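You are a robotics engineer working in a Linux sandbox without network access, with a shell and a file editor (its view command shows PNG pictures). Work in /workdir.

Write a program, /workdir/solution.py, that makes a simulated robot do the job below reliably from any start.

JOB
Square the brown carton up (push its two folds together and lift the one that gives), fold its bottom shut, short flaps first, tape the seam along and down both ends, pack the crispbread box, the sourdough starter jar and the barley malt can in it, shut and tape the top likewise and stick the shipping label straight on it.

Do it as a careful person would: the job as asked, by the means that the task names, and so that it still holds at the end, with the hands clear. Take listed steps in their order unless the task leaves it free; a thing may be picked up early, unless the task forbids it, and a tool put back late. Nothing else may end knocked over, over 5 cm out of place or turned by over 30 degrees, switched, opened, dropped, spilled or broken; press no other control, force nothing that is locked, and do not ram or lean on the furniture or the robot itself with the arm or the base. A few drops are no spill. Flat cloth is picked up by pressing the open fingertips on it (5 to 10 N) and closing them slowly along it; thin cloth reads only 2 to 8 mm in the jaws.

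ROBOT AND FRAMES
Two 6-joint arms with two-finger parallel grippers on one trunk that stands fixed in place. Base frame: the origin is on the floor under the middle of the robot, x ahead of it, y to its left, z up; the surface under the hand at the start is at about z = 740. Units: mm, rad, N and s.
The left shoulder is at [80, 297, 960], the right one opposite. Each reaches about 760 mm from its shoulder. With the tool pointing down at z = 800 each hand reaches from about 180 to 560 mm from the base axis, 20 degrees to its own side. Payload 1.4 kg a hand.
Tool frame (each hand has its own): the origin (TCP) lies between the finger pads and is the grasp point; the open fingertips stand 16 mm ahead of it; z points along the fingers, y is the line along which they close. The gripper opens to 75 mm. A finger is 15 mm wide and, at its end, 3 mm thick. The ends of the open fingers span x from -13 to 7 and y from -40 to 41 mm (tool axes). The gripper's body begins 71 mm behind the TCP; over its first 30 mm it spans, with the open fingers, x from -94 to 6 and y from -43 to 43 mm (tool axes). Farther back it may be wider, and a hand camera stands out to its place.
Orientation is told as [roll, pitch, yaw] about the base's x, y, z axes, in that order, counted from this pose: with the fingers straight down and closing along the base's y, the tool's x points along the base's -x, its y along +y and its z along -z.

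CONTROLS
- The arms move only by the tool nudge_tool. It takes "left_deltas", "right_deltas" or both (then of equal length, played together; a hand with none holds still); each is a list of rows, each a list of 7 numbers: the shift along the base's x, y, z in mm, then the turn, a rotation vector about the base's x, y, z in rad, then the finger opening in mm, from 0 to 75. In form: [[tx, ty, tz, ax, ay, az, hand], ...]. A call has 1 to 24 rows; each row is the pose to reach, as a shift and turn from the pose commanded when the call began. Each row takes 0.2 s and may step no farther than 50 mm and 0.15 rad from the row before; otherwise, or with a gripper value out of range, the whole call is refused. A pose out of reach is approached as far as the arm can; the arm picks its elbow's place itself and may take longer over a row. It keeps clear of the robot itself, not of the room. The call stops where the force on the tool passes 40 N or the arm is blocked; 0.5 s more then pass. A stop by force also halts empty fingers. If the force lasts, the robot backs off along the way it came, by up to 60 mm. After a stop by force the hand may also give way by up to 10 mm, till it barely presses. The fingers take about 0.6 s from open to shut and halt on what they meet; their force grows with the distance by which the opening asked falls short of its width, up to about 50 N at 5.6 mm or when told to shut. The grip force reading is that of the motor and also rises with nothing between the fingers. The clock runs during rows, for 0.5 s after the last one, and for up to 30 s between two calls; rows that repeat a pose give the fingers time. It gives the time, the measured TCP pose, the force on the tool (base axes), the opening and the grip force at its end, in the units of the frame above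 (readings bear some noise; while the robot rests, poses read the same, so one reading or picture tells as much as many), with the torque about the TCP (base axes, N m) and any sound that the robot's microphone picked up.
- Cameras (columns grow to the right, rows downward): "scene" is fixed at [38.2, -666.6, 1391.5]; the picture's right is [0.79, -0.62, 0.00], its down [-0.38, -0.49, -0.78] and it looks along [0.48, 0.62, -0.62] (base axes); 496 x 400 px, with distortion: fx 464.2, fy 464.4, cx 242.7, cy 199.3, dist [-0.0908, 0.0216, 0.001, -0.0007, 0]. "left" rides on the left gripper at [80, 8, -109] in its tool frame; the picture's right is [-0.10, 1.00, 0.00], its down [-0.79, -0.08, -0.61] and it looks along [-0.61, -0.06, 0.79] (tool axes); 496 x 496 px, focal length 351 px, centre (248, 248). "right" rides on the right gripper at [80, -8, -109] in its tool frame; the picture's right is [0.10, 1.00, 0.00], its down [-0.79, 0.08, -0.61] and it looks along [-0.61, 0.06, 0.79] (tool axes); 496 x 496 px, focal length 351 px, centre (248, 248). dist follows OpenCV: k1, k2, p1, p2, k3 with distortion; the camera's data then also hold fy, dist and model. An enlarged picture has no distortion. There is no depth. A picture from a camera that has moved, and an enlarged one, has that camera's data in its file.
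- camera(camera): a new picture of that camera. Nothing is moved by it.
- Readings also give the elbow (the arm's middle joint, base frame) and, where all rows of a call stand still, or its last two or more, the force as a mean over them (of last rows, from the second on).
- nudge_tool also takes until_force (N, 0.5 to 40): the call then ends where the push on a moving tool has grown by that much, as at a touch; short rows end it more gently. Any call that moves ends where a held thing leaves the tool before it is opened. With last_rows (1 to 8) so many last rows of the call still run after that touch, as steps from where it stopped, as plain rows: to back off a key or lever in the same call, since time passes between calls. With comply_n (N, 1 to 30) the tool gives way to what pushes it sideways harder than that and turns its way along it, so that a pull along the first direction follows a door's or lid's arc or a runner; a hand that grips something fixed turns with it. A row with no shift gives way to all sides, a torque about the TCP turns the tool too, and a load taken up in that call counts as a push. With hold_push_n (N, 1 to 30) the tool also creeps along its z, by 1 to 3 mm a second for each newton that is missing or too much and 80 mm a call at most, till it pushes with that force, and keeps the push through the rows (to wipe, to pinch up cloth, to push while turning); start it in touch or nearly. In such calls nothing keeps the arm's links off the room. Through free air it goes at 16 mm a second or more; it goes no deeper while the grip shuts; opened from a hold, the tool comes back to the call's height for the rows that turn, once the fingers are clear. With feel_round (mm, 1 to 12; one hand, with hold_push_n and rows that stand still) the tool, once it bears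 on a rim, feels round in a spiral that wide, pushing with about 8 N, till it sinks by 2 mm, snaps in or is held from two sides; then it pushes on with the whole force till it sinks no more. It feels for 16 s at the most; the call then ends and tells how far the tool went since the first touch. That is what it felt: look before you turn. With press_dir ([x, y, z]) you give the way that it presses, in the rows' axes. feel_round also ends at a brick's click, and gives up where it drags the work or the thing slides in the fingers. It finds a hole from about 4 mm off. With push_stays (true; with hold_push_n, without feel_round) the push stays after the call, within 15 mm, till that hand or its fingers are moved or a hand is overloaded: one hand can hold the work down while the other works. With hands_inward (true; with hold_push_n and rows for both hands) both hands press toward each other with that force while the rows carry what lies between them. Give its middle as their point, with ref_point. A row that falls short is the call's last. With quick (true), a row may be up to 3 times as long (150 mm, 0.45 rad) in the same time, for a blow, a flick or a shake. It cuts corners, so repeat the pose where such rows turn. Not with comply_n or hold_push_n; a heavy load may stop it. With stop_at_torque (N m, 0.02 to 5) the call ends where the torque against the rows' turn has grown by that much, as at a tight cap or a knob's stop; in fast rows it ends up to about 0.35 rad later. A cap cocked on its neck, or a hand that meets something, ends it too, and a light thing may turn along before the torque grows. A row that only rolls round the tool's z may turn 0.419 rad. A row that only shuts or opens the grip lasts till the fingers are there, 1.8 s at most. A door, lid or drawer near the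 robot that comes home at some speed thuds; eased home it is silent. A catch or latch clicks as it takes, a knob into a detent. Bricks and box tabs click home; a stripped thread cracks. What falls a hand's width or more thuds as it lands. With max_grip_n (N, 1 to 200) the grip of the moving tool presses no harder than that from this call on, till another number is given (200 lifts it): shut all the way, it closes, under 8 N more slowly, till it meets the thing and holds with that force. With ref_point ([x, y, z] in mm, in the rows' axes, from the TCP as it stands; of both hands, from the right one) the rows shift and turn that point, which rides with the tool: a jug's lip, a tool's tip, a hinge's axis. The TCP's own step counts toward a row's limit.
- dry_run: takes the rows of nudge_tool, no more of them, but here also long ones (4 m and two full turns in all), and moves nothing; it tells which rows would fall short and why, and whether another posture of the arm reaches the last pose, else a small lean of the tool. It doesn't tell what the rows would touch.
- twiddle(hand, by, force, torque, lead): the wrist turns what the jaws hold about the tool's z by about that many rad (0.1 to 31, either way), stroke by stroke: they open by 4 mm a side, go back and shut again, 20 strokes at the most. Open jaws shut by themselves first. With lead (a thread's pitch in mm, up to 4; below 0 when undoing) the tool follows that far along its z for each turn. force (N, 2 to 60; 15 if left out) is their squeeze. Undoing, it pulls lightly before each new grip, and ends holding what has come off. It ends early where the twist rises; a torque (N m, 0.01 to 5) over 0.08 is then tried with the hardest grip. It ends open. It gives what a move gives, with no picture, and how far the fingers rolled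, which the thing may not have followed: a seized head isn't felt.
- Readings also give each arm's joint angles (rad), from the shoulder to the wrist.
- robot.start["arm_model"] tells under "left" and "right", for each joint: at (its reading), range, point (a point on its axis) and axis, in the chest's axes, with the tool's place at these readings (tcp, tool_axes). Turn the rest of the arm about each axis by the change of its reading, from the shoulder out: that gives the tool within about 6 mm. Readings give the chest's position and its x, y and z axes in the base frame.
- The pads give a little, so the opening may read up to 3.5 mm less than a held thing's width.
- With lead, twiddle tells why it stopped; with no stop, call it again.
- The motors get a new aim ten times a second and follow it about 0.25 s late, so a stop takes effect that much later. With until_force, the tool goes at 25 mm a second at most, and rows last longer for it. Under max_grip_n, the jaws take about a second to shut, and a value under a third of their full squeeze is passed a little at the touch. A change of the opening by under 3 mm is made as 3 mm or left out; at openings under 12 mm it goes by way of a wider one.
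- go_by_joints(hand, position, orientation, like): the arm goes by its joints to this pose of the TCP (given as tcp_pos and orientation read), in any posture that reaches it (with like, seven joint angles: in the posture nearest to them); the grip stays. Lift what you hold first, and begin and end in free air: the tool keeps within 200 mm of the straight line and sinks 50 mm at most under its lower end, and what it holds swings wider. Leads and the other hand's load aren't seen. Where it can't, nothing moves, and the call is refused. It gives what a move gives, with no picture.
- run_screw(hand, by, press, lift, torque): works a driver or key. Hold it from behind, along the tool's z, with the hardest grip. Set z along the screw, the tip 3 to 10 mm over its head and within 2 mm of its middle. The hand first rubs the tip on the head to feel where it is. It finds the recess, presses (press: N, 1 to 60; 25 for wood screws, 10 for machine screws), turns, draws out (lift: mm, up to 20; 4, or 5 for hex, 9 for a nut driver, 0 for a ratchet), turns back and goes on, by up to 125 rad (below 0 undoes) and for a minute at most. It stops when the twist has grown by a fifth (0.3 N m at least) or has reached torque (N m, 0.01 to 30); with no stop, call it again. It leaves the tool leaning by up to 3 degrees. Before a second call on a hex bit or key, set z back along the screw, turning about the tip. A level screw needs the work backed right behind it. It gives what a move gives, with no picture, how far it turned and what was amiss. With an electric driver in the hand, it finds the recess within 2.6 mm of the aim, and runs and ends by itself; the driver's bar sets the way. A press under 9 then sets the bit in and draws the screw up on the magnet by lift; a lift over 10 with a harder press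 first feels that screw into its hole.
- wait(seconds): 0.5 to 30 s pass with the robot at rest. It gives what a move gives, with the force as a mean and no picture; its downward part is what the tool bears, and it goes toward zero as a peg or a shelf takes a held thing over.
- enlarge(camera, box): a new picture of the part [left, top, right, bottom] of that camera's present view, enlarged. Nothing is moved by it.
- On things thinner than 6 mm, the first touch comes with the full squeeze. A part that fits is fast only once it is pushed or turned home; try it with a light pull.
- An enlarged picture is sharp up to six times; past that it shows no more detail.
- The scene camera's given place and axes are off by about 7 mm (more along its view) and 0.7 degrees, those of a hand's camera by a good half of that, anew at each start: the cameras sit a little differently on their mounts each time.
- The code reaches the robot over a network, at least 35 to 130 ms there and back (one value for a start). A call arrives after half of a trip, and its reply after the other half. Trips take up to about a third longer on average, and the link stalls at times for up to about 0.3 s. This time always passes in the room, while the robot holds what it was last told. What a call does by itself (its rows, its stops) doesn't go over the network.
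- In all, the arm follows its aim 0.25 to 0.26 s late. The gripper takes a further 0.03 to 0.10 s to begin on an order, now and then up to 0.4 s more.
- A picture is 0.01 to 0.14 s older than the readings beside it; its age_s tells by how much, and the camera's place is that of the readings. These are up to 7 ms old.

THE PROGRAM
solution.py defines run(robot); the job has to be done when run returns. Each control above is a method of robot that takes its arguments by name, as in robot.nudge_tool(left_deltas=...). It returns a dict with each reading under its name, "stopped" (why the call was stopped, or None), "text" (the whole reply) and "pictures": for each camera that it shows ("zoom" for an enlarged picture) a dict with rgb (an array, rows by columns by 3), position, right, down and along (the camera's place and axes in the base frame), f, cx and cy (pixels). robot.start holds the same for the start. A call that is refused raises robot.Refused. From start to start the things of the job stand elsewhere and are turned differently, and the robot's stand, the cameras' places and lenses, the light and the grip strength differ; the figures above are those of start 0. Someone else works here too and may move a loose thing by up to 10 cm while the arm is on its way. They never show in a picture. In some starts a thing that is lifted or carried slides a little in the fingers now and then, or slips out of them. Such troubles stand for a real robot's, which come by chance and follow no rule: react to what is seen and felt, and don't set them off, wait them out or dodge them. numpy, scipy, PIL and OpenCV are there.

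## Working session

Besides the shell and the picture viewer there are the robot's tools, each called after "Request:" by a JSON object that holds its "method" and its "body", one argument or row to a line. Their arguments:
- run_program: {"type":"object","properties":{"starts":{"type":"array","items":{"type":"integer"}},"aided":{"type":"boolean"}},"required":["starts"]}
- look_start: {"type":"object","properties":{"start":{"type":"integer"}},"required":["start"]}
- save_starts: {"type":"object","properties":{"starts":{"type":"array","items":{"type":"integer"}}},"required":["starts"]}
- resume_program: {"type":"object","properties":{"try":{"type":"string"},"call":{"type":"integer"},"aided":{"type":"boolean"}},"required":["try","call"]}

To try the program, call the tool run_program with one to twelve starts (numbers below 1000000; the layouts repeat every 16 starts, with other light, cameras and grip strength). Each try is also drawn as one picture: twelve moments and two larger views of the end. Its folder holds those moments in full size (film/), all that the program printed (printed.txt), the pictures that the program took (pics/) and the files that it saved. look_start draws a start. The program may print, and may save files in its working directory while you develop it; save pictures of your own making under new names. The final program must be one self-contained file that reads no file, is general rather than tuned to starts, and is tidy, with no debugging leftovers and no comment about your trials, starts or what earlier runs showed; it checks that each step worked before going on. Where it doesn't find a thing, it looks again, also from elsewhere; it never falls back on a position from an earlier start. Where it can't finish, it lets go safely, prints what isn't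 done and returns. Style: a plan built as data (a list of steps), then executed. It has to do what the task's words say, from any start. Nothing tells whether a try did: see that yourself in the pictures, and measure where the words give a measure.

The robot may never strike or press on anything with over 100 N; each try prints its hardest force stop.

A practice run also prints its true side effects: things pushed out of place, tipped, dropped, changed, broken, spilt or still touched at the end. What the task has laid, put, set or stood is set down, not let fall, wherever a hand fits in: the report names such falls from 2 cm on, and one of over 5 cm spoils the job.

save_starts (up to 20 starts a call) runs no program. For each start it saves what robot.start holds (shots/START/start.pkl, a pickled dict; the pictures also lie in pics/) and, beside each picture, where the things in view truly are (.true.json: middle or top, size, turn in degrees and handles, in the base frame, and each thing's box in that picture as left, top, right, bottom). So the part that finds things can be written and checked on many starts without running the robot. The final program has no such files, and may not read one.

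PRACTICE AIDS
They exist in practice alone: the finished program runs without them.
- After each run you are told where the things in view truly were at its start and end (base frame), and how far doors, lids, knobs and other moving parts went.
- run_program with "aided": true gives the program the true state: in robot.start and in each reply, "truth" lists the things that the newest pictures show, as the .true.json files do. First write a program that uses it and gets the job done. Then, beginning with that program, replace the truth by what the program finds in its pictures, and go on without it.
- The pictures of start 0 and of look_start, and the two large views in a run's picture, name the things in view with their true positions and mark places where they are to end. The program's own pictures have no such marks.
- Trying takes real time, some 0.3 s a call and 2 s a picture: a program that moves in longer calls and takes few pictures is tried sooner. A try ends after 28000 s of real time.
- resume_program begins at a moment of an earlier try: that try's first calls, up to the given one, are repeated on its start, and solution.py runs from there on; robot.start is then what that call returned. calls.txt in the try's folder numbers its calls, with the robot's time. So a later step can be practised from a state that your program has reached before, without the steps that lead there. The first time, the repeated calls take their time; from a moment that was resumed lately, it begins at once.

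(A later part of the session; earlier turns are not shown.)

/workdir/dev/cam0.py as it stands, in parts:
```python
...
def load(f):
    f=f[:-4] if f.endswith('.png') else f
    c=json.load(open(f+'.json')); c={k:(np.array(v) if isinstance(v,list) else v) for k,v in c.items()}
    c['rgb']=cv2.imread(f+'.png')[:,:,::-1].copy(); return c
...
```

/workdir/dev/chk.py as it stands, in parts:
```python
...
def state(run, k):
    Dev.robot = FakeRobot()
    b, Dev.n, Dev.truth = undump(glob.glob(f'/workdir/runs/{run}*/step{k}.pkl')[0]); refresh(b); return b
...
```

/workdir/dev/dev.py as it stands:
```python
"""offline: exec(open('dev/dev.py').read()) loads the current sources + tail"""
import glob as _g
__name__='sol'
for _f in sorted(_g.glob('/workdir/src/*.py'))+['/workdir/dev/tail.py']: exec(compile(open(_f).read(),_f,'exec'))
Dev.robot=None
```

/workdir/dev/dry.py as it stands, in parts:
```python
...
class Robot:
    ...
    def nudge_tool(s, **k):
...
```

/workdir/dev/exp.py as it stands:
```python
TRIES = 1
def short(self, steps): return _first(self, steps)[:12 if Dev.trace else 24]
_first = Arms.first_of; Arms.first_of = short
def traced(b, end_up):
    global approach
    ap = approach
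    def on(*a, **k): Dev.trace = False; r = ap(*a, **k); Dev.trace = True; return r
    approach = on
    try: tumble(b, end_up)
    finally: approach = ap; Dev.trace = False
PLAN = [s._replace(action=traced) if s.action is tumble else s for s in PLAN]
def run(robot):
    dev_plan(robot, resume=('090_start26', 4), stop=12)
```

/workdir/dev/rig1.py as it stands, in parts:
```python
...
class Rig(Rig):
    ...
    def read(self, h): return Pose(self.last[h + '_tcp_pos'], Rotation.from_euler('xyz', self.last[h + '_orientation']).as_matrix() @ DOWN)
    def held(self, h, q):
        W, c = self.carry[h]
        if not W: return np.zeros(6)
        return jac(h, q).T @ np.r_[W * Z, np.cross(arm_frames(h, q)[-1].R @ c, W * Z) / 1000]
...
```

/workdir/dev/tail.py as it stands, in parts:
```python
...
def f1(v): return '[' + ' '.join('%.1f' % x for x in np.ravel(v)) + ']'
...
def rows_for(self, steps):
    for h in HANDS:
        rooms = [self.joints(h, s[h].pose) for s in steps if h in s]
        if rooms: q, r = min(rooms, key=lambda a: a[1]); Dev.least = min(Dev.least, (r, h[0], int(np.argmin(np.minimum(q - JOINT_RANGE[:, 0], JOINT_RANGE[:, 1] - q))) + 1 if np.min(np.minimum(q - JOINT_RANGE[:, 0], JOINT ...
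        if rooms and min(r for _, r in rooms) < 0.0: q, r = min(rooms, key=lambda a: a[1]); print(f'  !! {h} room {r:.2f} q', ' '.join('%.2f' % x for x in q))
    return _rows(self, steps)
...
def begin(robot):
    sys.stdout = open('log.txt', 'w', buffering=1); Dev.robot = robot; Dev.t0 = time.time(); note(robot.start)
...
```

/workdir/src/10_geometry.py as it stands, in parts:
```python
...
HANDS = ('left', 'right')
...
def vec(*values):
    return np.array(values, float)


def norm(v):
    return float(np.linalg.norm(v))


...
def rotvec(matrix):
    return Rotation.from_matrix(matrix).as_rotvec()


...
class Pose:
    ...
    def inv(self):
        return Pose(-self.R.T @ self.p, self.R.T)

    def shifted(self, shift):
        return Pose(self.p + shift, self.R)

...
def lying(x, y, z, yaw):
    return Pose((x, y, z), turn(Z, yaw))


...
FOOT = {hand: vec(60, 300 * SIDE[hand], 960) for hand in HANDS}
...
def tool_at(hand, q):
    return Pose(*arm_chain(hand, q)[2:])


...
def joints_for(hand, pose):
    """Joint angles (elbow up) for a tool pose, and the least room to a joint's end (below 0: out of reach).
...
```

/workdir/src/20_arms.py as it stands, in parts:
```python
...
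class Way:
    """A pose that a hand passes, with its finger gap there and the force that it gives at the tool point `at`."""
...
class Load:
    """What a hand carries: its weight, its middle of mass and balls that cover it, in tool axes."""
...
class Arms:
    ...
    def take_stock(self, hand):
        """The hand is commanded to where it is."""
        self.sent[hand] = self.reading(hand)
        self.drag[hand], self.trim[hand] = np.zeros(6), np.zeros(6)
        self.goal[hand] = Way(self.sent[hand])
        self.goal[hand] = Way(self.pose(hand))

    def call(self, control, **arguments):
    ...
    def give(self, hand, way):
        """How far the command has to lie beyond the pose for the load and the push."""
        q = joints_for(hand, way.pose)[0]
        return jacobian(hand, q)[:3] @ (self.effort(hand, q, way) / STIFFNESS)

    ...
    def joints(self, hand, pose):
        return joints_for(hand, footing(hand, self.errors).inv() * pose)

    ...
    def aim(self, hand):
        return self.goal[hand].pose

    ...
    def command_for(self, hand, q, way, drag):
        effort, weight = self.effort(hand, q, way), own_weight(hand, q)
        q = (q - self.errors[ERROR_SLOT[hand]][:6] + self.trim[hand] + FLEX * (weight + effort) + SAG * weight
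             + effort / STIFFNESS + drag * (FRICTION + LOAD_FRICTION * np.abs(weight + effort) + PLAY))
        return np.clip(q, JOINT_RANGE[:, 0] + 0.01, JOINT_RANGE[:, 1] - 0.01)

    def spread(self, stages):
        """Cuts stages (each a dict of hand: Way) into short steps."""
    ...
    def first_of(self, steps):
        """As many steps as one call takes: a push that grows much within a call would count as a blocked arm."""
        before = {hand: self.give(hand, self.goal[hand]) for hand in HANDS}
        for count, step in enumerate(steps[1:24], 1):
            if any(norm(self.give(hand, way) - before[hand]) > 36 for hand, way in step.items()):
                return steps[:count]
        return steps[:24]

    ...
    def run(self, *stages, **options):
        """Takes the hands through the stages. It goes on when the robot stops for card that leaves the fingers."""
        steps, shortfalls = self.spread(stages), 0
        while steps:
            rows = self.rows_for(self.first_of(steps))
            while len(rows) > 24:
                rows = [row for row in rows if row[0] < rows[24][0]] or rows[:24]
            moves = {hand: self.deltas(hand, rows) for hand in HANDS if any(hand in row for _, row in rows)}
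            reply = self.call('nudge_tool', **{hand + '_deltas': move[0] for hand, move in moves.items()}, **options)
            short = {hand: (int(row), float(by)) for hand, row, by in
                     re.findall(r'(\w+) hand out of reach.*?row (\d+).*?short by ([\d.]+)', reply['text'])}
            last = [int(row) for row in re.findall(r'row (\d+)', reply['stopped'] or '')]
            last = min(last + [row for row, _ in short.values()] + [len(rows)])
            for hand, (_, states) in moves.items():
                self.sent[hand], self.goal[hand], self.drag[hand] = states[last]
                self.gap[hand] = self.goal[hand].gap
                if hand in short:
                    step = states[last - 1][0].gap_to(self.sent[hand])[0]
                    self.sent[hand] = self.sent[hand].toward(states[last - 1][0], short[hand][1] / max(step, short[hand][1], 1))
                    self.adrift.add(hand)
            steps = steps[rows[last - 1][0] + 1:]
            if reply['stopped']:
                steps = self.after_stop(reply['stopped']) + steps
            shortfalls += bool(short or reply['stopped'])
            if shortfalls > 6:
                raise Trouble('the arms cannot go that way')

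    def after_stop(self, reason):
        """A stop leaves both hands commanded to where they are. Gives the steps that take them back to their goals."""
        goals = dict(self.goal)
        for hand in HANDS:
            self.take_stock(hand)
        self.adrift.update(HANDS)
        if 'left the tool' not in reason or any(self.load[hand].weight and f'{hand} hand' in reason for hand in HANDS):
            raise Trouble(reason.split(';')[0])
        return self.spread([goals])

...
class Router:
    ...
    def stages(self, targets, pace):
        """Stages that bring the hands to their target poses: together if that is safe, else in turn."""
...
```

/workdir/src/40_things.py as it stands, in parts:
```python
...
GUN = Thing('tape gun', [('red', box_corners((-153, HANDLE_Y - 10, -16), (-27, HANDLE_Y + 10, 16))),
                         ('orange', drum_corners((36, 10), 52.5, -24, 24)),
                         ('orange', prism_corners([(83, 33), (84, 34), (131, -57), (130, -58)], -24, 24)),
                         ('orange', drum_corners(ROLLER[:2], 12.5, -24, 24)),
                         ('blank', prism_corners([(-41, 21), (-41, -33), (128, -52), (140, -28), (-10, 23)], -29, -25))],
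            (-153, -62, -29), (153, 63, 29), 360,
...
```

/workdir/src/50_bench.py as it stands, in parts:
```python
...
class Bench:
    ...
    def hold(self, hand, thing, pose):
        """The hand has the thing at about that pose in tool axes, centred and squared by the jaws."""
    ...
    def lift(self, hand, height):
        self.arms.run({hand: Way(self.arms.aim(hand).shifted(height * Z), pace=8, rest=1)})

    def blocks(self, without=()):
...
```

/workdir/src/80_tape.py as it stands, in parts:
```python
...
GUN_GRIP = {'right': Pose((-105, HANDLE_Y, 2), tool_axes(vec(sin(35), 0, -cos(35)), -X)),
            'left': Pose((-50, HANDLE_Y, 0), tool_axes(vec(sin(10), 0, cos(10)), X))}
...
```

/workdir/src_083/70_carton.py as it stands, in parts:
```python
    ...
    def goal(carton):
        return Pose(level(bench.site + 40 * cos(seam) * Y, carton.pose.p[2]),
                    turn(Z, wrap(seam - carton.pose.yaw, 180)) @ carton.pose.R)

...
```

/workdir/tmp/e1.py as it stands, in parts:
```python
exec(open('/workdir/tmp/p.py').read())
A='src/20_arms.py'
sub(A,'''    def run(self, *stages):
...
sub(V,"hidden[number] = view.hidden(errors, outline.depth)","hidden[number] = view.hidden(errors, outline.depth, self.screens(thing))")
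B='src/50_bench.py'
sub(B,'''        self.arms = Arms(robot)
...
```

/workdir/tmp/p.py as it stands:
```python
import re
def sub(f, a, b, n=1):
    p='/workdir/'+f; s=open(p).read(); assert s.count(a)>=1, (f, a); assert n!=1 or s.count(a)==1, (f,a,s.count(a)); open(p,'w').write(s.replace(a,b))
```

```bash
cd /workdir; sed -n '/== step 7 /,$p' runs/094_start26/log.txt | cut -c1-220; cat src/80_tape.py; grep -A12 "^248\|^247" runs/094_start26/calls.txt | head
```

```text
== step 7 after call 238 clock 395.3 real 205 fetch the tape gun for the bottom
[240]  r tip=[428.5 -83.8 1010.1] e=[-1.8 -0.8 -0.9] eR=[-0.2 -0.0 0.2] F=[5.2 1.5 1.9] gap=60.0
[243] see tape gun [717.9 -326.2 769.0] yaw 3.5 | err [2.9 2.8 0.0] yaw 4.0 tilt 0 m=0.79 moved 1
[244]  r tip=[624.7 -349.9 761.9] e=[-1.2 0.5 2.3] eR=[-0.1 -0.2 -0.3] F=[-7.1 -0.3 1.4] gap=60.0
[245]  r tip=[627.2 -349.2 760.0] e=[1.3 1.0 0.3] eR=[0.2 -0.3 0.3] F=[-8.4 0.4 0.9] gap=60.0
[246]  r tip=[627.9 -349.1 760.2] e=[2.0 1.1 0.5] eR=[0.1 -0.3 0.4] F=[-6.3 1.2 1.2] gap=21.8
  [248] >> stopped in row 3 (right hand): the arm was blocked; the commanded pose is now the measured one
[248]  r tip=[614.3 -347.4 772.2] e=[0.0 0.0 0.0] eR=[0.0 0.0 0.0] F=[-1.2 0.1 -1.9] gap=21.8
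TROUBLE 7 Trouble('stopped in row 3 (right hand): the arm was blocked') after_stop:489 < run:477 < run_stages:2587 < lift:1270 < pick_gun:2045 < fetch_gun:2075
[248]  true [448.8 29.7 866.0] ex[-86 -51   0] ey[   0    0 -100] yaw -149.3 fold 87 bbf=53 fbf=51 lbf=94 rbf=94
Could not fetch the tape gun for the bottom: stopped in row 3 (right hand): the arm was blocked.
== step 99 after call 248 clock 411.6 real 231 END FAILED


# ---------------------------------------------------------------- the tape gun

GUN_GRIP = {'right': Pose((-105, HANDLE_Y, 2), tool_axes(vec(sin(35), 0, -cos(35)), -X)),
            'left': Pose((-50, HANDLE_Y, 0), tool_axes(vec(sin(10), 0, cos(10)), X))}
HANDOVER = placed(vec(420, -140, 1110), turn(Y, 45) @ turn(X, 90), vec(-75, HANDLE_Y, 0))


def hand_over(bench, giver):
    """The other hand takes the gun by its handle from the opposite side."""
    arms, taker = bench.arms, OTHER[giver]
    bench.go({giver: HANDOVER * bench.held[giver].pose.inv()}, pace=25)
    bench.go({taker: Way(backed_off(HANDOVER * GUN_GRIP[taker], 70), 60)})
    gun = bench.look_in_hand(giver, HANDS)
    grip = arms.pose(giver) * gun.pose * GUN_GRIP[taker]
    arms.run({taker: Way(backed_off(grip, 35), pace=15)}, {taker: Way(grip, pace=10, rest=1)})
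    arms.settle(taker)
    arms.grip([taker], 0, GUN.width)
    if not bench.grips(taker, GUN):
        raise Trouble('the fingers have missed the tape gun')
    bench.hold(taker, gun, arms.pose(taker).inv() * arms.pose(giver) * gun.pose)
    bench.release(giver)
    arms.run({hand: Way(arms.aim(hand)) for hand in HANDS})
    arms.grip([giver], 60)
    arms.run({giver: Way(backed_off(arms.aim(giver), 70), pace=15)})


def pick_gun(bench):
    bench.go({'left': HOME['left']})
    take(bench, 'right', bench.things[GUN.name], GUN_GRIP['right'], 60)
    bench.lift('right', 25)
    bench.look_in_hand('right', ['right'])


def put_gun_back(bench):
    def astray():
        shift, angle = bench.things[GUN.name].pose.gap_to(home)
        return shift > 25 or angle > 0.25

    if 'left' in bench.held:
        hand_over(bench, 'left')
        bench.go({'left': HOME['left']})
    home = bench.homes[GUN.name]
    if not bench.held and astray():
        pick_gun(bench)
    if bench.held:
        bench.go({'right': home.shifted(30 * Z) * bench.held['right'].pose.inv()}, pace=25)
        bench.go({'right': home.shifted(30 * Z) * bench.look_in_hand('right', ['right']).pose.inv()})
        set_down(bench, 'right', home, 60)
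        bench.look(bench.things[GUN.name], ['right'])
    if astray():
        raise Trouble('the tape gun is not back in its place')


def fetch_gun(bench):
    """The right hand picks the gun up and gives it to the left one, once the carton stands ready."""
    if not at_site(bench):
        put_gun_back(bench)
        bring_round(bench)
    if not bench.held:
        pick_gun(bench)
    if 'right' in bench.held:
        hand_over(bench, 'right')


# The roller's middle is that far from the lid's middle when it is on an end wall, and that high when it is on the lid.
ON_END, ON_LID, TAIL = LONG / 2 + CARD + 12, 12.0, 46.0
GUN_TILT = ((-100, -20, 60, 100, ON_END, ON_END + 45), (-84, -96, -115, -127, -135, -122))


class Stroke:
    """Runs the gun's roller up the far end, along the seam and down the near end, in the lid's axes.

    The arm gives so much that a hard-pressed roller would shoot round the edges, so it eases off there.
    """

    def __init__(self, bench):
        self.arms, self.lid, self.gun = bench.arms, bench.carton.lid(), bench.held['left'].pose
        self.torn = False

    def way(self, along, height, forward=0.0, downward=0.0, pace=8):
        R = self.lid.R @ turn(Y, -np.interp(along, *GUN_TILT)) @ turn(X, -90)
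        return Way(placed(self.lid((along, 0, height)), R, ROLLER) * self.gun.inv(), None,
                   self.lid.R @ vec(forward, 0, -downward), self.gun(ROLLER), pace)

    def roll(self, *stations):
        """Takes the roller through the stations and tells how far along and how high it then is."""
        self.arms.run(*[{'left': self.way(*station)} for station in stations])
        return self.lid.inv()((self.arms.pose('left') * self.gun)(ROLLER))[::2]

    def begin(self):
        along, _ = self.roll((-ON_END - 14, -TAIL, 0, 0, 15), (-ON_END - 3, -TAIL, 0, 0, 4), (-ON_END, -TAIL, 5.5))
        if abs(along + ON_END) > 20:
            raise Trouble('the roller does not find the far end')
        self.lid = self.lid * Pose((along + ON_END) * X)
        self.roll((-ON_END, -10, 5.5), (-ON_END - 2, -8), (-ON_END - 2, 8), (12 - ON_END, ON_LID + 9), (-101, ON_LID + 4, 0, 0, 4))
        if 'rip' not in self.arms.heard:
            raise Trouble('the tape does not take on the far end')
        if self.roll((-101, ON_LID, 0, 7), (-85, ON_LID, 0.8, 7))[0] < -105:
            raise Trouble('the roller does not come onto the lid')
        self.along_lid(-60, -28)

    def along_lid(self, *stations):
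        along, height = self.roll(*[(along, ON_LID, 0.8, 7) for along in stations])
        if abs(along - stations[-1]) > 25 or abs(height - ON_LID) > 20:
            raise Trouble('the roller does not run along the lid')

    def finish(self):
        self.roll((103, ON_LID, 0.8, 5.5))
        for beyond in range(3, 25, 3):
            along, height = self.roll((ON_END + beyond, -14, 0, 0, 4))
            if along > ON_END:
                break
        else:
            raise Trouble('the roller does not come over the near edge')
        self.roll((ON_END + 4, min(height, -17), 0, 0, 4), (ON_END, min(height, -17), -5.5), (ON_END, -TAIL, -5.5))
        self.torn = 'snap' in self.arms.heard
        self.roll((ON_END + 15, -TAIL), (ON_END + 40, 0, 0, 0, 15), (ON_END + 45, 75, 0, 0, 15))


def straddling(carton, height, gap, force=0.0, pace=5):
    """The Way that has the right hand's open fingertips on both long flaps."""
    lid = carton.lid()
    return {'right': Way(placed(lid((66, 0, height + 2)), down(lid.yaw + 180, 40)), gap, -force * Z, pace=pace)}


def pinning(carton, height, force=0.0, pace=10):
    """The Way that has the right hand's closed fingertips on the lid, beside the tape."""
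    lid = carton.lid()
    return {'right': Way(placed(lid((-5, 58, height + 2)), down(lid.yaw + 158, 20, 40)), 0, -force * Z, pace=pace)}


def tape(bench):
    """The right hand keeps the flaps shut, and later the carton still, while the left one lays the tape."""
    arms = bench.arms
    approach(bench, lambda carton: [{**straddling(carton, 75, 66), 'left': Stroke(bench).way(-ON_END - 25, 50)}])
    bench.look_in_hand('left', ['right'])
    carton, stroke = bench.carton, Stroke(bench)
    arms.run(*[straddling(carton, *station) for station in ((42, 66, 0, 12), (25, 62, 8), (8, 54, 14), (0, 50, 22))])
    if arms.tip('right')[2] > carton.lid().p[2] + 12:
        raise Trouble('the flaps do not shut')
    bench.put(carton.with_flaps(range(4), 90))
    arms.heard = ''
    stroke.begin()
    arms.run(straddling(carton, 0, 50), straddling(carton, 40, 50, pace=15))
    bench.go({'right': Way(HOME['right'], 0)})
    stroke.along_lid(20, 60, 92)
    bench.go(pinning(carton, 40))
    arms.run(pinning(carton, 6), pinning(carton, 0, 18, 4))
    stroke.finish()
    arms.run(pinning(carton, 0), pinning(carton, 40))
    bench.go({'right': HOME['right']})
    if stroke.torn:
        raise Trouble('the tape has torn on the way')


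def check_tape(bench):
    """The flaps stay shut, and tape shows along the seam and down the near end, wherever these are in view."""
    carton = bench.inspect()

    def shades(view, strip):
        spots = [[(along, across, height) for across in (-12, -6, 6, 12)] for along, height in strip]
        return bench.eyes.shade([view], carton.lid()(spots), 'orange').mean(1)

    seam = np.fmax.reduce([shades(view, [(along, 1) for along in range(-90, 91, 10)]) for view in bench.sights])
    end = shades(bench.sights[-1], [(LONG / 2 + CARD, -drop) for drop in (15, 25, 35)])
    if carton.upper_flaps.min() < 80 or np.sum(seam < 0.5) > 2 or np.all(end < 0.4):
        raise Trouble('the seam is not taped from end to end')
247 409.9 s nudge_tool
248 411.6 s nudge_tool
```

```bash
cd /workdir; cat > tmp/t2.py <<'E'
exec(open('/workdir/dev/chk.py').read())
import json
b = state('094_start26', 7); a = b.arms
def probe(gun):
    pose = gun.pose * GUN_GRIP['right']
    a.goal['right'] = Way(pose); a.load['right'] = Load(); b.held.clear(); a.drag['right'] = np.zeros(6)
    q, room = a.joints('right', pose); c0 = tool_at('right', a.command_for('right', q, Way(pose), np.zeros(6)))
    b.hold('right', gun, GUN_GRIP['right'].inv()); a.sent['right'] = c0
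    print('grip', f1(pose.p), 'room %.2f' % room, 'q', q.round(2).tolist(), 'give', f1(a.give('right', Way(pose))))
    steps = a.spread([{'right': Way(pose.shifted(25 * Z), pace=8, rest=1)}]); print(len(steps), len(a.first_of(steps)))
    for n, row in a.rows_for(steps): print('  ', n, f1(row['right'][0].p - c0.p), f1(np.degrees(rotvec(row['right'][0].R @ c0.R.T))), f1(row['right'][1].pose.p - pose.p))
g = b.things[GUN.name]; probe(g)
probe(state('088_start5', 7).things[GUN.name])
for s in range(16):
    T = {}
    for f in glob.glob(f'/workdir/shots/{s}/pics/*.true.json'):
        j = json.load(open(f)); j = j if isinstance(j, list) else j['things']
        for t in j: T[t['name']] = t
    t = T.get('red tape gun')
    if t: P = lying(*t['centre'][:2], 769, t['yaw']) * GUN_GRIP['right']; print(s, t['centre'], t['yaw'], 'r %.0f room %.2f' % (norm((P.p - FOOT['right'])[:2]), joints_for('right', P)[1]))
E
python3 tmp/t2.py; grep -h "was blocked" runs/*/log.txt | grep -v "^TROUBLE\|^Could" | cut -c1-90 | tail
```

```text
grip [613.8 -349.6 771.0] room 0.91 q [-0.11, 0.91, 1.48, 0.18, 1.47, -0.13] give [36.8 -0.8 37.1]
5 2
   0 [14.8 -1.0 38.6] [-0.2 -4.0 0.2] [0.0 0.0 6.2]
   1 [22.7 -1.3 56.5] [-0.2 -6.4 0.3] [0.0 0.0 12.5]
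   2 [30.1 -1.5 74.7] [-0.2 -8.8 0.5] [0.0 0.0 18.8]
   3 [37.0 -1.6 93.3] [-0.2 -11.2 0.7] [0.0 0.0 25.0]
   4 [37.0 -1.6 93.3] [-0.2 -11.2 0.7] [0.0 0.0 25.0]
grip [506.0 -265.6 771.0] room 0.99 q [0.12, 0.59, 2.07, -0.09, 1.73, 0.26] give [36.4 2.2 28.8]
5 3
   0 [15.3 0.9 29.6] [0.3 -3.5 -0.1] [0.0 0.0 6.2]
   1 [23.5 1.0 45.1] [0.5 -5.8 -0.3] [0.0 0.0 12.5]
   2 [31.2 1.0 60.9] [0.6 -8.1 -0.4] [0.0 0.0 18.8]
   3 [38.6 0.9 77.2] [0.8 -10.4 -0.5] [0.0 0.0 25.0]
   4 [38.6 0.9 77.2] [0.8 -10.4 -0.5] [0.0 0.0 25.0]
14 [675.0, -354.0, 769.0] 4.0 r 518 room 1.12
  [156] >> stopped in row 4 (left hand): the arm was blocked; the commanded pose is now th
<run_path>.Trouble: stopped in row 4 (left hand): the arm was blocked
  [390] >> stopped in row 2 (right hand): the arm was blocked (hand on something outside);
<run_path>.Trouble: stopped in row 2 (right hand): the arm was blocked (hand on something 
  [168] >> stopped in row 3 (right hand): the arm was blocked (hand on something outside);
  [188] >> stopped in row 2 (right hand): the arm was blocked (hand on something outside);
  [208] >> stopped in row 2 (right hand): the arm was blocked (hand on something outside);
  [238] >> stopped in row 2 (right hand): the arm was blocked (hand on something outside);
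  [383] >> stopped in row 3 (right hand): the arm was blocked (hand on something outside);
  [248] >> stopped in row 3 (right hand): the arm was blocked; the commanded pose is now t
```

```bash
cd /workdir; cat > tmp/e.py <<'E'
exec(open('/workdir/tmp/p.py').read())
sub('src/20_arms.py', '''        self.goal[hand] = Way(self.pose(hand))
''', '''        self.goal[hand] = Way(self.pose(hand), None, -self.load[hand].weight * Z, self.load[hand].middle)
''')
sub('src/20_arms.py', '''        """Takes the hands through the stages. It goes on when the robot stops for card that leaves the fingers."""''',
 '''        """Takes the hands through the stages."""''')
sub('src/20_arms.py', '''self.after_stop(reply['stopped']) + steps''', '''self.after_stop(reply['stopped'], shortfalls) + steps''')
sub('src/20_arms.py', '''    def after_stop(self, reason):
        """A stop leaves both hands commanded to where they are. Gives the steps that take them back to their goals."""
''', '''    def after_stop(self, reason, shortfalls):
        """A stop leaves both hands commanded to where they are. Gives the steps that take them back to their goals.

        Card that leaves the fingers is no trouble, nor is an arm that lags once behind a growing push.
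        """
''')
sub('src/20_arms.py', '''        if 'left the tool' not in reason or any(self.load[hand].weight and f'{hand} hand' in reason for hand in HANDS):
''', '''        loaded = any(self.load[hand].weight and f'{hand} hand' in reason for hand in HANDS)
        if not ('left the tool' in reason and not loaded or 'blocked' in reason and not shortfalls):
''')
sub('src/50_bench.py', '''        self.arms.run({hand: Way(self.arms.aim(hand).shifted(height * Z), pace=8, rest=1)})
''', '''        """Takes up the weight, and then raises the hand."""
        pose = self.arms.aim(hand)
        for rise in (3, height):
            self.arms.run({hand: Way(pose.shifted(rise * Z), pace=8)})
''')
E
python3 tmp/e.py; sed -i 's/, stop=12)/)/; s/^TRIES = 1/TRIES = 2/' dev/exp.py; dev/build
```

```text
2688 lines
```

Request:
{"method": "resume_program", "body": {
  "try": "090_start26",
  "call": 172,
  "aided": true
}}

```text
start 26: the program ran to its end; ended at 435 s after 92 calls; force stops 0; side effects: pk gun is still touched; pk gun does not stay where it was left; picture: runs/095_start26/film.png
truly, at the start (base frame, mm): brown carton middle [497.0, 164.0, 742.0], turned 6.0 degrees; crispbread box middle [433.0, 345.0, 773.0], turned 110.0 degrees; brown carton inside top [501.0, 119.0, 818.0], turned 6.0 degrees; sourdough starter jar middle [494.0, -192.0, 776.0], turned 125.0 degrees; barley malt can middle [506.0, -285.0, 775.0], turned -123.0 degrees; shipping label middle [620.0, 385.0, 815.0], turned -89.0 degrees; bakery door lever middle [238.0, 636.0, 1021.0], turned to -0.0 degrees (shut 0.0, open 40.0); bakery door middle [-50.0, 636.0, 999.0], turned to 0.0 degrees (shut 0.0, open 100.0); brown carton left top flap middle [454.0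, 245.0, 748.0], turned to 0.0 degrees (shut 90.0, open 0.0)
truly, at the end (base frame, mm): brown carton middle [412.0, 97.0, 866.0], turned -149.0 degrees; crispbread box middle [427.0, 418.0, 773.0], turned -161.0 degrees; sourdough starter jar middle [502.0, -325.0, 776.0], turned 125.0 degrees; barley malt can middle [392.0, -341.0, 775.0], turned -122.0 degrees; shipping label middle [620.0, 385.0, 815.0], turned -89.0 degrees; brown carton front bottom flap middle [427.0, 71.0, 941.0], turned to 51.5 degrees (shut 90.0, open 0.0); red tape gun middle [709.0, -348.0, 896.0], turned -1.0 degrees; brown carton right bottom flap middle [385.0, -10.0, 910.0], turned to 95.1 degrees (shut 90.0, open 0.0); brown carton back bottom flap middle [468.0, -12.0, 940.0], turned to 53.2 degrees (shut 90.0, open 0.0); brown carton left bottom flap middle [511.0, 68.0, 910.0], turned to 95.2 degrees (shut 90.0, open 0.0); brown carton right wall middle [351.0, -28.0, 866.0], turned to 87.4 degrees (shut 90.0, open 0.0); brown carton back wall middle [484.0, -38.0, 866.0], turned to 92.6 degrees (shut 90.0, open 0.0); brown carton front top flap middle [412.0, 96.0, 778.0], turned to 1.5 degrees (shut 90.0, open 0.0); brown carton right top flap middle [351.0, -27.0, 782.0], turned to -0.0 degrees (shut 90.0, open 0.0); brown carton back top flap middle [484.0, -38.0, 778.0], turned to 0.8 degrees (shut 90.0, open 0.0); linen cloth middle [719.0, -730.0, 901.0], its own corners [[945.0, -872.0, 901.0], [926.0, -572.0, 901.0], [504.0, -594.0, 903.0], [522.0, -893.0, 901.0]], 100% lying open
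truly, parts that move: bakery door lever turns from 0 (shut) to 40 (open) degrees: -0 at the start, -0 to -0 on the way, -0 at the end; bakery door turns from 0 (shut) to 100 (open) degrees: 0 at the start, 0 to 0 on the way, 0 at the end; brown carton left top flap turns from 90 (shut) to 0 (open) degrees: 0 at the start, 0 to 1.3 on the way, 1.2 at the end; brown carton back bottom flap turns from 90 (shut) to 0 (open) degrees: 0.3 at the start, -1.5 to 90.5 on the way, 53.2 at the end; brown carton back wall turns from 90 (shut) to 0 (open) degrees: 91.9 at the start, 91.9 to 94.6 on the way, 92.6 at the end; brown carton right bottom flap turns from 90 (shut) to 0 (open) degrees: -0 at the start, -0 to 172 on the way, 95.1 at the end; brown carton right wall turns from 90 (shut) to 0 (open) degrees: 88.1 at the start, 85.4 to 88.1 on the way, 87.4 at the end; brown carton left bottom flap turns from 90 (shut) to 0 (open) degrees: 0.1 at the start, 0.1 to 172 on the way, 95.2 at the end
```

```bash
cd /workdir; dev/brief 095; sed -n '/== step 7 /,/== step 8/p' runs/095_start26/log.txt | cut -c1-175 | head -14;  sed -n '/== step 11 /,/== step 12/p' runs/095_start26/log.txt | cut -c1-175
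```

```text
#### 095_start26
  [249] >> stopped in row 3 (right hand): the arm was blocked; the commanded pose is now the measured one
  [250] >> stopped in row 3 (right hand): the arm was blocked; the commanded pose is now the measured one
TROUBLE 7 Trouble('stopped in row 3 (right hand): the arm was blocked') after_stop:493 < run:477 < run_stages:2594 < lift:1277 < pick_gun:2052 < fetch_gun:2082
Could not fetch the tape gun for the bottom: stopped in row 3 (right hand): the arm was blocked.
  [254] >> stopped in row 2 (right hand): the arm was blocked; the commanded pose is now the measured one
   recovered; held {'right': 'tape gun'} packed set()
  [263] >> stopped in row 3 (right hand): the arm was blocked; the commanded pose is now the measured one
  [264] >> stopped in row 3 (right hand): the arm was blocked; the commanded pose is now the measured one
TROUBLE 7 Trouble('stopped in row 3 (right hand): the arm was blocked') after_stop:493 < run:477 < run_stages:2594 < go:1319 < hand_over:2033 < fetch_gun:2084
Could not fetch the tape gun for the bottom: stopped in row 3 (right hand): the arm was blocked.
== step 99 after call 264 clock 434.5 real 256 END FAILED
   before step 4:     before step 5: fold 85 
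== step 7 after call 238 clock 397.3 real 193 fetch the tape gun for the bottom
[240]  r tip=[426.8 -85.1 1008.9] e=[-2.5 -1.1 -2.0] eR=[-0.5 0.4 0.1] F=[2.8 1.8 -0.3] gap=60.0
[243] see tape gun [717.6 -326.4 769.0] yaw 3.5 | err [2.6 2.6 0.0] yaw 4.0 tilt 0 m=0.79 moved 1
[244]  r tip=[623.4 -349.4 761.3] e=[-2.1 1.1 1.7] eR=[-0.1 0.3 -0.1] F=[-6.2 -0.3 2.3] gap=60.0
[245]  r tip=[626.9 -350.7 760.3] e=[1.3 -0.2 0.6] eR=[-0.1 -0.3 -0.2] F=[-6.0 1.0 1.4] gap=60.0
[246]  r tip=[627.2 -350.6 760.4] e=[1.6 -0.1 0.7] eR=[0.0 -0.4 -0.1] F=[-7.8 2.0 2.2] gap=21.8
[248]  r tip=[628.1 -351.5 763.7] e=[2.4 -1.1 0.9] eR=[0.3 -0.6 -0.1] F=[3.5 -0.3 -7.3] gap=21.8
  [249] >> stopped in row 3 (right hand): the arm was blocked; the commanded pose is now the measured one
  [250] >> stopped in row 3 (right hand): the arm was blocked; the commanded pose is now the measured one
[250]  r tip=[616.1 -350.8 777.3] e=[1.9 0.1 2.0] eR=[0.0 -0.5 0.0] F=[0.5 -0.9 -1.8] gap=21.8
TROUBLE 7 Trouble('stopped in row 3 (right hand): the arm was blocked') after_stop:493 < run:477 < run_stages:2594 < lift:1277 < pick_gun:2052 < fetch_gun:2082
[250]  true [447.8 29.7 866.0] ex[-86 -51   0] ey[   0    0 -100] yaw -149.3 fold 87 bbf=53 fbf=52 lbf=95 rbf=95
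Could not fetch the tape gun for the bottom: stopped in row 3 (right hand): the arm was blocked.
== recover after call 250
```

```bash
cd /workdir; sed -n '/== recover after call 250/,$p' runs/095_start26/log.txt | cut -c1-200; ls runs/095_start26 | tr '\n' ' '; sed -n '246,266p' runs/095_start26/calls.txt | tr '\n' ';'; rm -f tmp/a.png; cp runs/095_start26/film.png tmp/a.png; python3 - <<'E'
import cv2
im = cv2.imread('/workdir/tmp/a.png'); print(im.shape); h = im.shape[0]; cv2.imwrite('/workdir/tmp/a.png', im[h//2:])
E
```

```text
== recover after call 250
[251]  l tip=[236.8 324.0 947.0] e=[-0.0 -0.0 -0.0] eR=[-0.0 -0.1 0.0] F=[-0.4 0.3 -0.6] gap=74.4
[252]  l tip=[233.4 324.2 1005.3] e=[-0.6 -0.5 -1.6] eR=[0.1 0.2 -0.1] F=[-4.1 -0.5 -3.6] gap=74.4
  [254] >> stopped in row 2 (right hand): the arm was blocked; the commanded pose is now the measured one
[256]  r tip=[628.9 -351.9 784.9] e=[12.3 -0.9 7.2] eR=[-0.4 -3.0 -0.0] F=[0.9 -0.9 -3.1] gap=21.8
[257]  r tip=[632.2 -353.6 882.2] e=[15.5 -2.6 4.4] eR=[-0.4 -3.8 -0.2] F=[0.4 -0.1 -7.1] gap=21.8
[262] see carton [448.3 29.7 865.7] yaw -149.2 fold 88 flaps [[51, 92, 53, 92], [0, 0, 0, 0]] | err [0.5 0.1 -0.3] 0.2deg fold 87 bb=53 fb=52 lb=95 rb=95 m=0.90 moved 1
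   recovered; held {'right': 'tape gun'} packed set()
== step 7 after call 262 clock 430.5 real 249 fetch the tape gun for the bottom
  [263] >> stopped in row 3 (right hand): the arm was blocked; the commanded pose is now the measured one
  [264] >> stopped in row 3 (right hand): the arm was blocked; the commanded pose is now the measured one
TROUBLE 7 Trouble('stopped in row 3 (right hand): the arm was blocked') after_stop:493 < run:477 < run_stages:2594 < go:1319 < hand_over:2033 < fetch_gun:2084
[264]  true [447.8 29.7 866.0] ex[-86 -51   0] ey[   0    0 -100] yaw -149.3 fold 87 bbf=53 fbf=52 lbf=95 rbf=95
Could not fetch the tape gun for the bottom: stopped in row 3 (right hand): the arm was blocked.
== step 99 after call 264 clock 434.5 real 256 END FAILED
calls.txt film film.png log.txt pics printed.txt see177.jpg see190.jpg see195.jpg see203.jpg see208.jpg see214.jpg see219.jpg see238.jpg see243.jpg see262.jpg solution.py step4.pkl step5.pkl step6.pkl step7.pkl step7_1.pkl step99.pkl 246 410.6 s nudge_tool;247 411.6 s nudge_tool;248 412.4 s nudge_tool;249 414.1 s nudge_tool;250 415.8 s nudge_tool;251 416.8 s nudge_tool;252 418.4 s nudge_tool;253 419.4 s nudge_tool;254 420.9 s nudge_tool;255 422.1 s nudge_tool;256 423.1 s nudge_tool;257 425.6 s nudge_tool;258 426.4 s go_by_joints;259 427.2 s go_by_joints;260 430.5 s nudge_tool;261 430.6 s camera;262 430.7 s enlarge;263 432.7 s nudge_tool;264 434.5 s nudge_tool;(1000, 1280, 3)
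```

View /workdir/tmp/a.png

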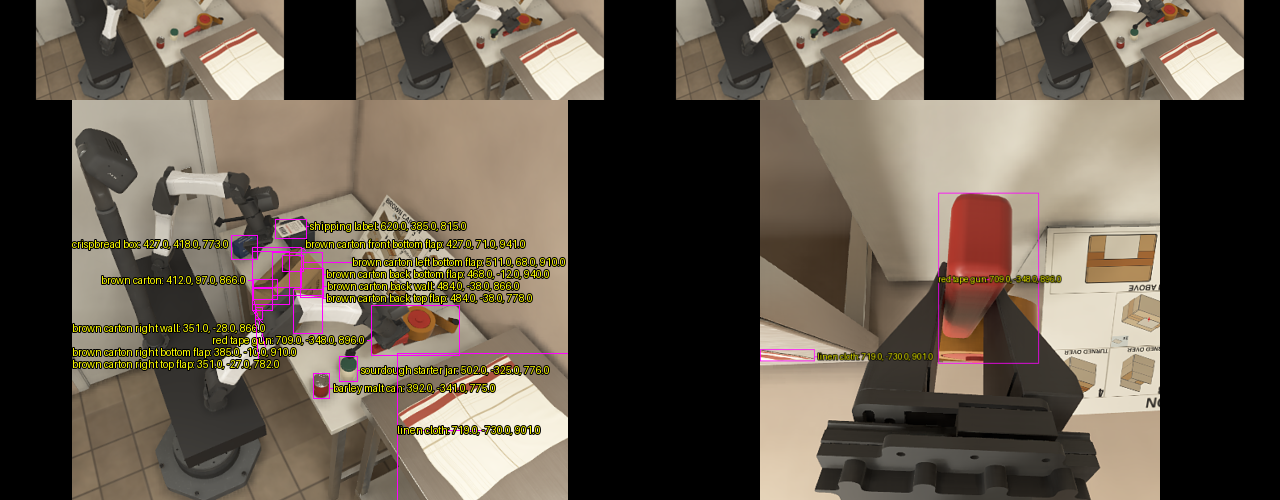

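```bash
cd /workdir; cat > dev/exp.py <<'E'
def run(robot):
    begin(robot); r0 = robot.start; p0 = vec(*r0['right_tcp_pos']); q0 = vec(*r0['right_joint angles']); cum = np.zeros(4); last = [r0['clock']]
    def go(tag, *rows):
        nonlocal cum
        r = robot.nudge_tool(right_deltas=[[x, 0, z, 0, math.radians(a), 0, 0] for x, z, a in rows])
        cum[:3] += rows[-1]
        print(tag, len(rows), 'cmd', f1(cum[:3]), 'at', f1((vec(*r['right_tcp_pos']) - p0)[::2]), 'dq', ((vec(*r['right_joint angles']) - q0) * 1000).round().astype(int)[[1, 3, 4]].tolist(), 'F', f1(r['right_wrist_force']), 'dt %.1f' % (r['clock'] - last[0]), r['stopped']); last[0] = r['clock']
        return r['stopped']
    for i in range(4): go('load', (9, 16, -2.7))
    for i in range(6):
        if go('up', (0, 8, 0)): return
    for tag, rows in (('down3', [(0, -8 * k, 0) for k in (1, 2, 3)]), ('up2', [(0, 8 * k, 0) for k in (1, 2)]), ('up2', [(0, 8 * k, 0) for k in (1, 2)]), ('up3', [(0, 8 * k, 0) for k in (1, 2, 3)]),
                      ('rest', [(0, 0, 0)] * 5), ('slow', [(0, 2 * k, 0) for k in range(1, 9)]), ('down', [(0, -10 * k, 0) for k in range(1, 6)]), ('up fast', [(0, 25 * k, 0) for k in (1, 2, 3)]),
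                      ('down', [(0, -10 * k, 0) for k in range(1, 7)]), ('up', [(0, 8 * k, 0) for k in range(1, 7)])):
        if go(tag, *rows): print('---')
E
dev/build
```

```text
2690 lines
```

Request:
{"method": "resume_program", "body": {
  "try": "095_start26",
  "call": 246,
  "aided": false
}}

```text
start 26: the program ran to its end; ended at 417 s after 7 calls; force stops 0; side effects: pk gun is still touched; picture: runs/096_start26/film.png
truly, at the start (base frame, mm): brown carton middle [497.0, 164.0, 742.0], turned 6.0 degrees; crispbread box middle [433.0, 345.0, 773.0], turned 110.0 degrees; brown carton inside top [501.0, 119.0, 818.0], turned 6.0 degrees; sourdough starter jar middle [494.0, -192.0, 776.0], turned 125.0 degrees; barley malt can middle [506.0, -285.0, 775.0], turned -123.0 degrees; shipping label middle [620.0, 385.0, 815.0], turned -89.0 degrees; bakery door lever middle [238.0, 636.0, 1021.0], turned to -0.0 degrees (shut 0.0, open 40.0); bakery door middle [-50.0, 636.0, 999.0], turned to 0.0 degrees (shut 0.0, open 100.0); brown carton left top flap middle [454.0, 245.0, 748.0], turned to 0.0 degrees (shut 90.0, open 0.0)
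truly, at the end (base frame, mm): brown carton middle [412.0, 97.0, 866.0], turned -149.0 degrees; crispbread box middle [427.0, 418.0, 773.0], turned -161.0 degrees; brown carton inside top [451.0, 31.0, 911.0], turned -149.0 degrees; sourdough starter jar middle [502.0, -325.0, 776.0], turned 125.0 degrees; barley malt can middle [392.0, -341.0, 775.0], turned -122.0 degrees; shipping label middle [620.0, 385.0, 815.0], turned -89.0 degrees; red tape gun middle [715.0, -330.0, 772.0], turned 3.0 degrees; bakery door lever middle [238.0, 636.0, 1021.0], turned to -0.0 degrees (shut 0.0, open 40.0); brown carton front bottom flap middle [427.0, 71.0, 941.0], turned to 51.5 degrees (shut 90.0, open 0.0); brown carton back top flap middle [484.0, -38.0, 778.0], turned to 0.8 degrees (shut 90.0, open 0.0); brown carton back wall middle [484.0, -38.0, 866.0], turned to 92.6 degrees (shut 90.0, open 0.0); brown carton right bottom flap middle [385.0, -10.0, 910.0], turned to 95.1 degrees (shut 90.0, open 0.0); brown carton left bottom flap middle [511.0, 68.0, 910.0], turned to 95.2 degrees (shut 90.0, open 0.0); brown carton right wall middle [351.0, -28.0, 866.0], turned to 87.4 degrees (shut 90.0, open 0.0); brown carton left wall middle [544.0, 86.0, 866.0], turned to 87.4 degrees (shut 90.0, open 0.0); brown carton back bottom flap middle [468.0, -12.0, 940.0], turned to 53.2 degrees (shut 90.0, open 0.0)
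truly, parts that move: bakery door lever turns from 0 (shut) to 40 (open) degrees: -0 at the start, -0 to -0 on the way, -0 at the end; bakery door turns from 0 (shut) to 100 (open) degrees: 0 at the start, 0 to 0 on the way, 0 at the end; brown carton left top flap turns from 90 (shut) to 0 (open) degrees: 0 at the start, 0 to 1.3 on the way, 1.2 at the end; brown carton back bottom flap turns from 90 (shut) to 0 (open) degrees: 0.3 at the start, -1.5 to 90.5 on the way, 53.2 at the end; brown carton back wall turns from 90 (shut) to 0 (open) degrees: 91.9 at the start, 91.9 to 94.6 on the way, 92.6 at the end; brown carton right bottom flap turns from 90 (shut) to 0 (open) degrees: -0 at the start, -0 to 172 on the way, 95.1 at the end; brown carton right wall turns from 90 (shut) to 0 (open) degrees: 88.1 at the start, 85.4 to 88.1 on the way, 87.4 at the end; brown carton left bottom flap turns from 90 (shut) to 0 (open) degrees: 0.1 at the start, 0.1 to 172 on the way, 95.2 at the end
```

```bash
cd /workdir; cut -c1-200 runs/096_start26/log.txt
```

```text
load 1 cmd [9.0 16.0 -2.7] at [0.7 0.9] dq [0, -2, 0] F [-2.6 1.3 1.8] dt 0.8 None
load 1 cmd [18.0 32.0 -5.4] at [1.1 2.3] dq [-2, -2, 0] F [-3.0 1.3 -1.7] dt 0.8 None
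load 1 cmd [27.0 48.0 -8.1] at [1.3 3.1] dq [-3, -2, 0] F [-4.9 1.2 -3.3] dt 0.7 None
load 1 cmd [36.0 64.0 -10.8] at [2.3 4.2] dq [-5, -2, -4] F [-2.6 0.7 -3.9] dt 0.8 None
up 1 cmd [36.0 72.0 -10.8] at [2.6 4.8] dq [-7, -4, -2] F [-2.9 0.2 -5.4] dt 0.8 None
up 1 cmd [36.0 80.0 -10.8] at [4.0 7.0] dq [-7, -7, 0] F [-2.4 0.8 -7.1] dt 0.8 None
up 1 cmd [36.0 88.0 -10.8] at [1.0 5.1] dq [-3, -21, 31] F [0.8 -0.5 -0.2] dt 1.3 stopped in row 1 (right hand): the arm was blocked; the commanded pose is now the measured one
```

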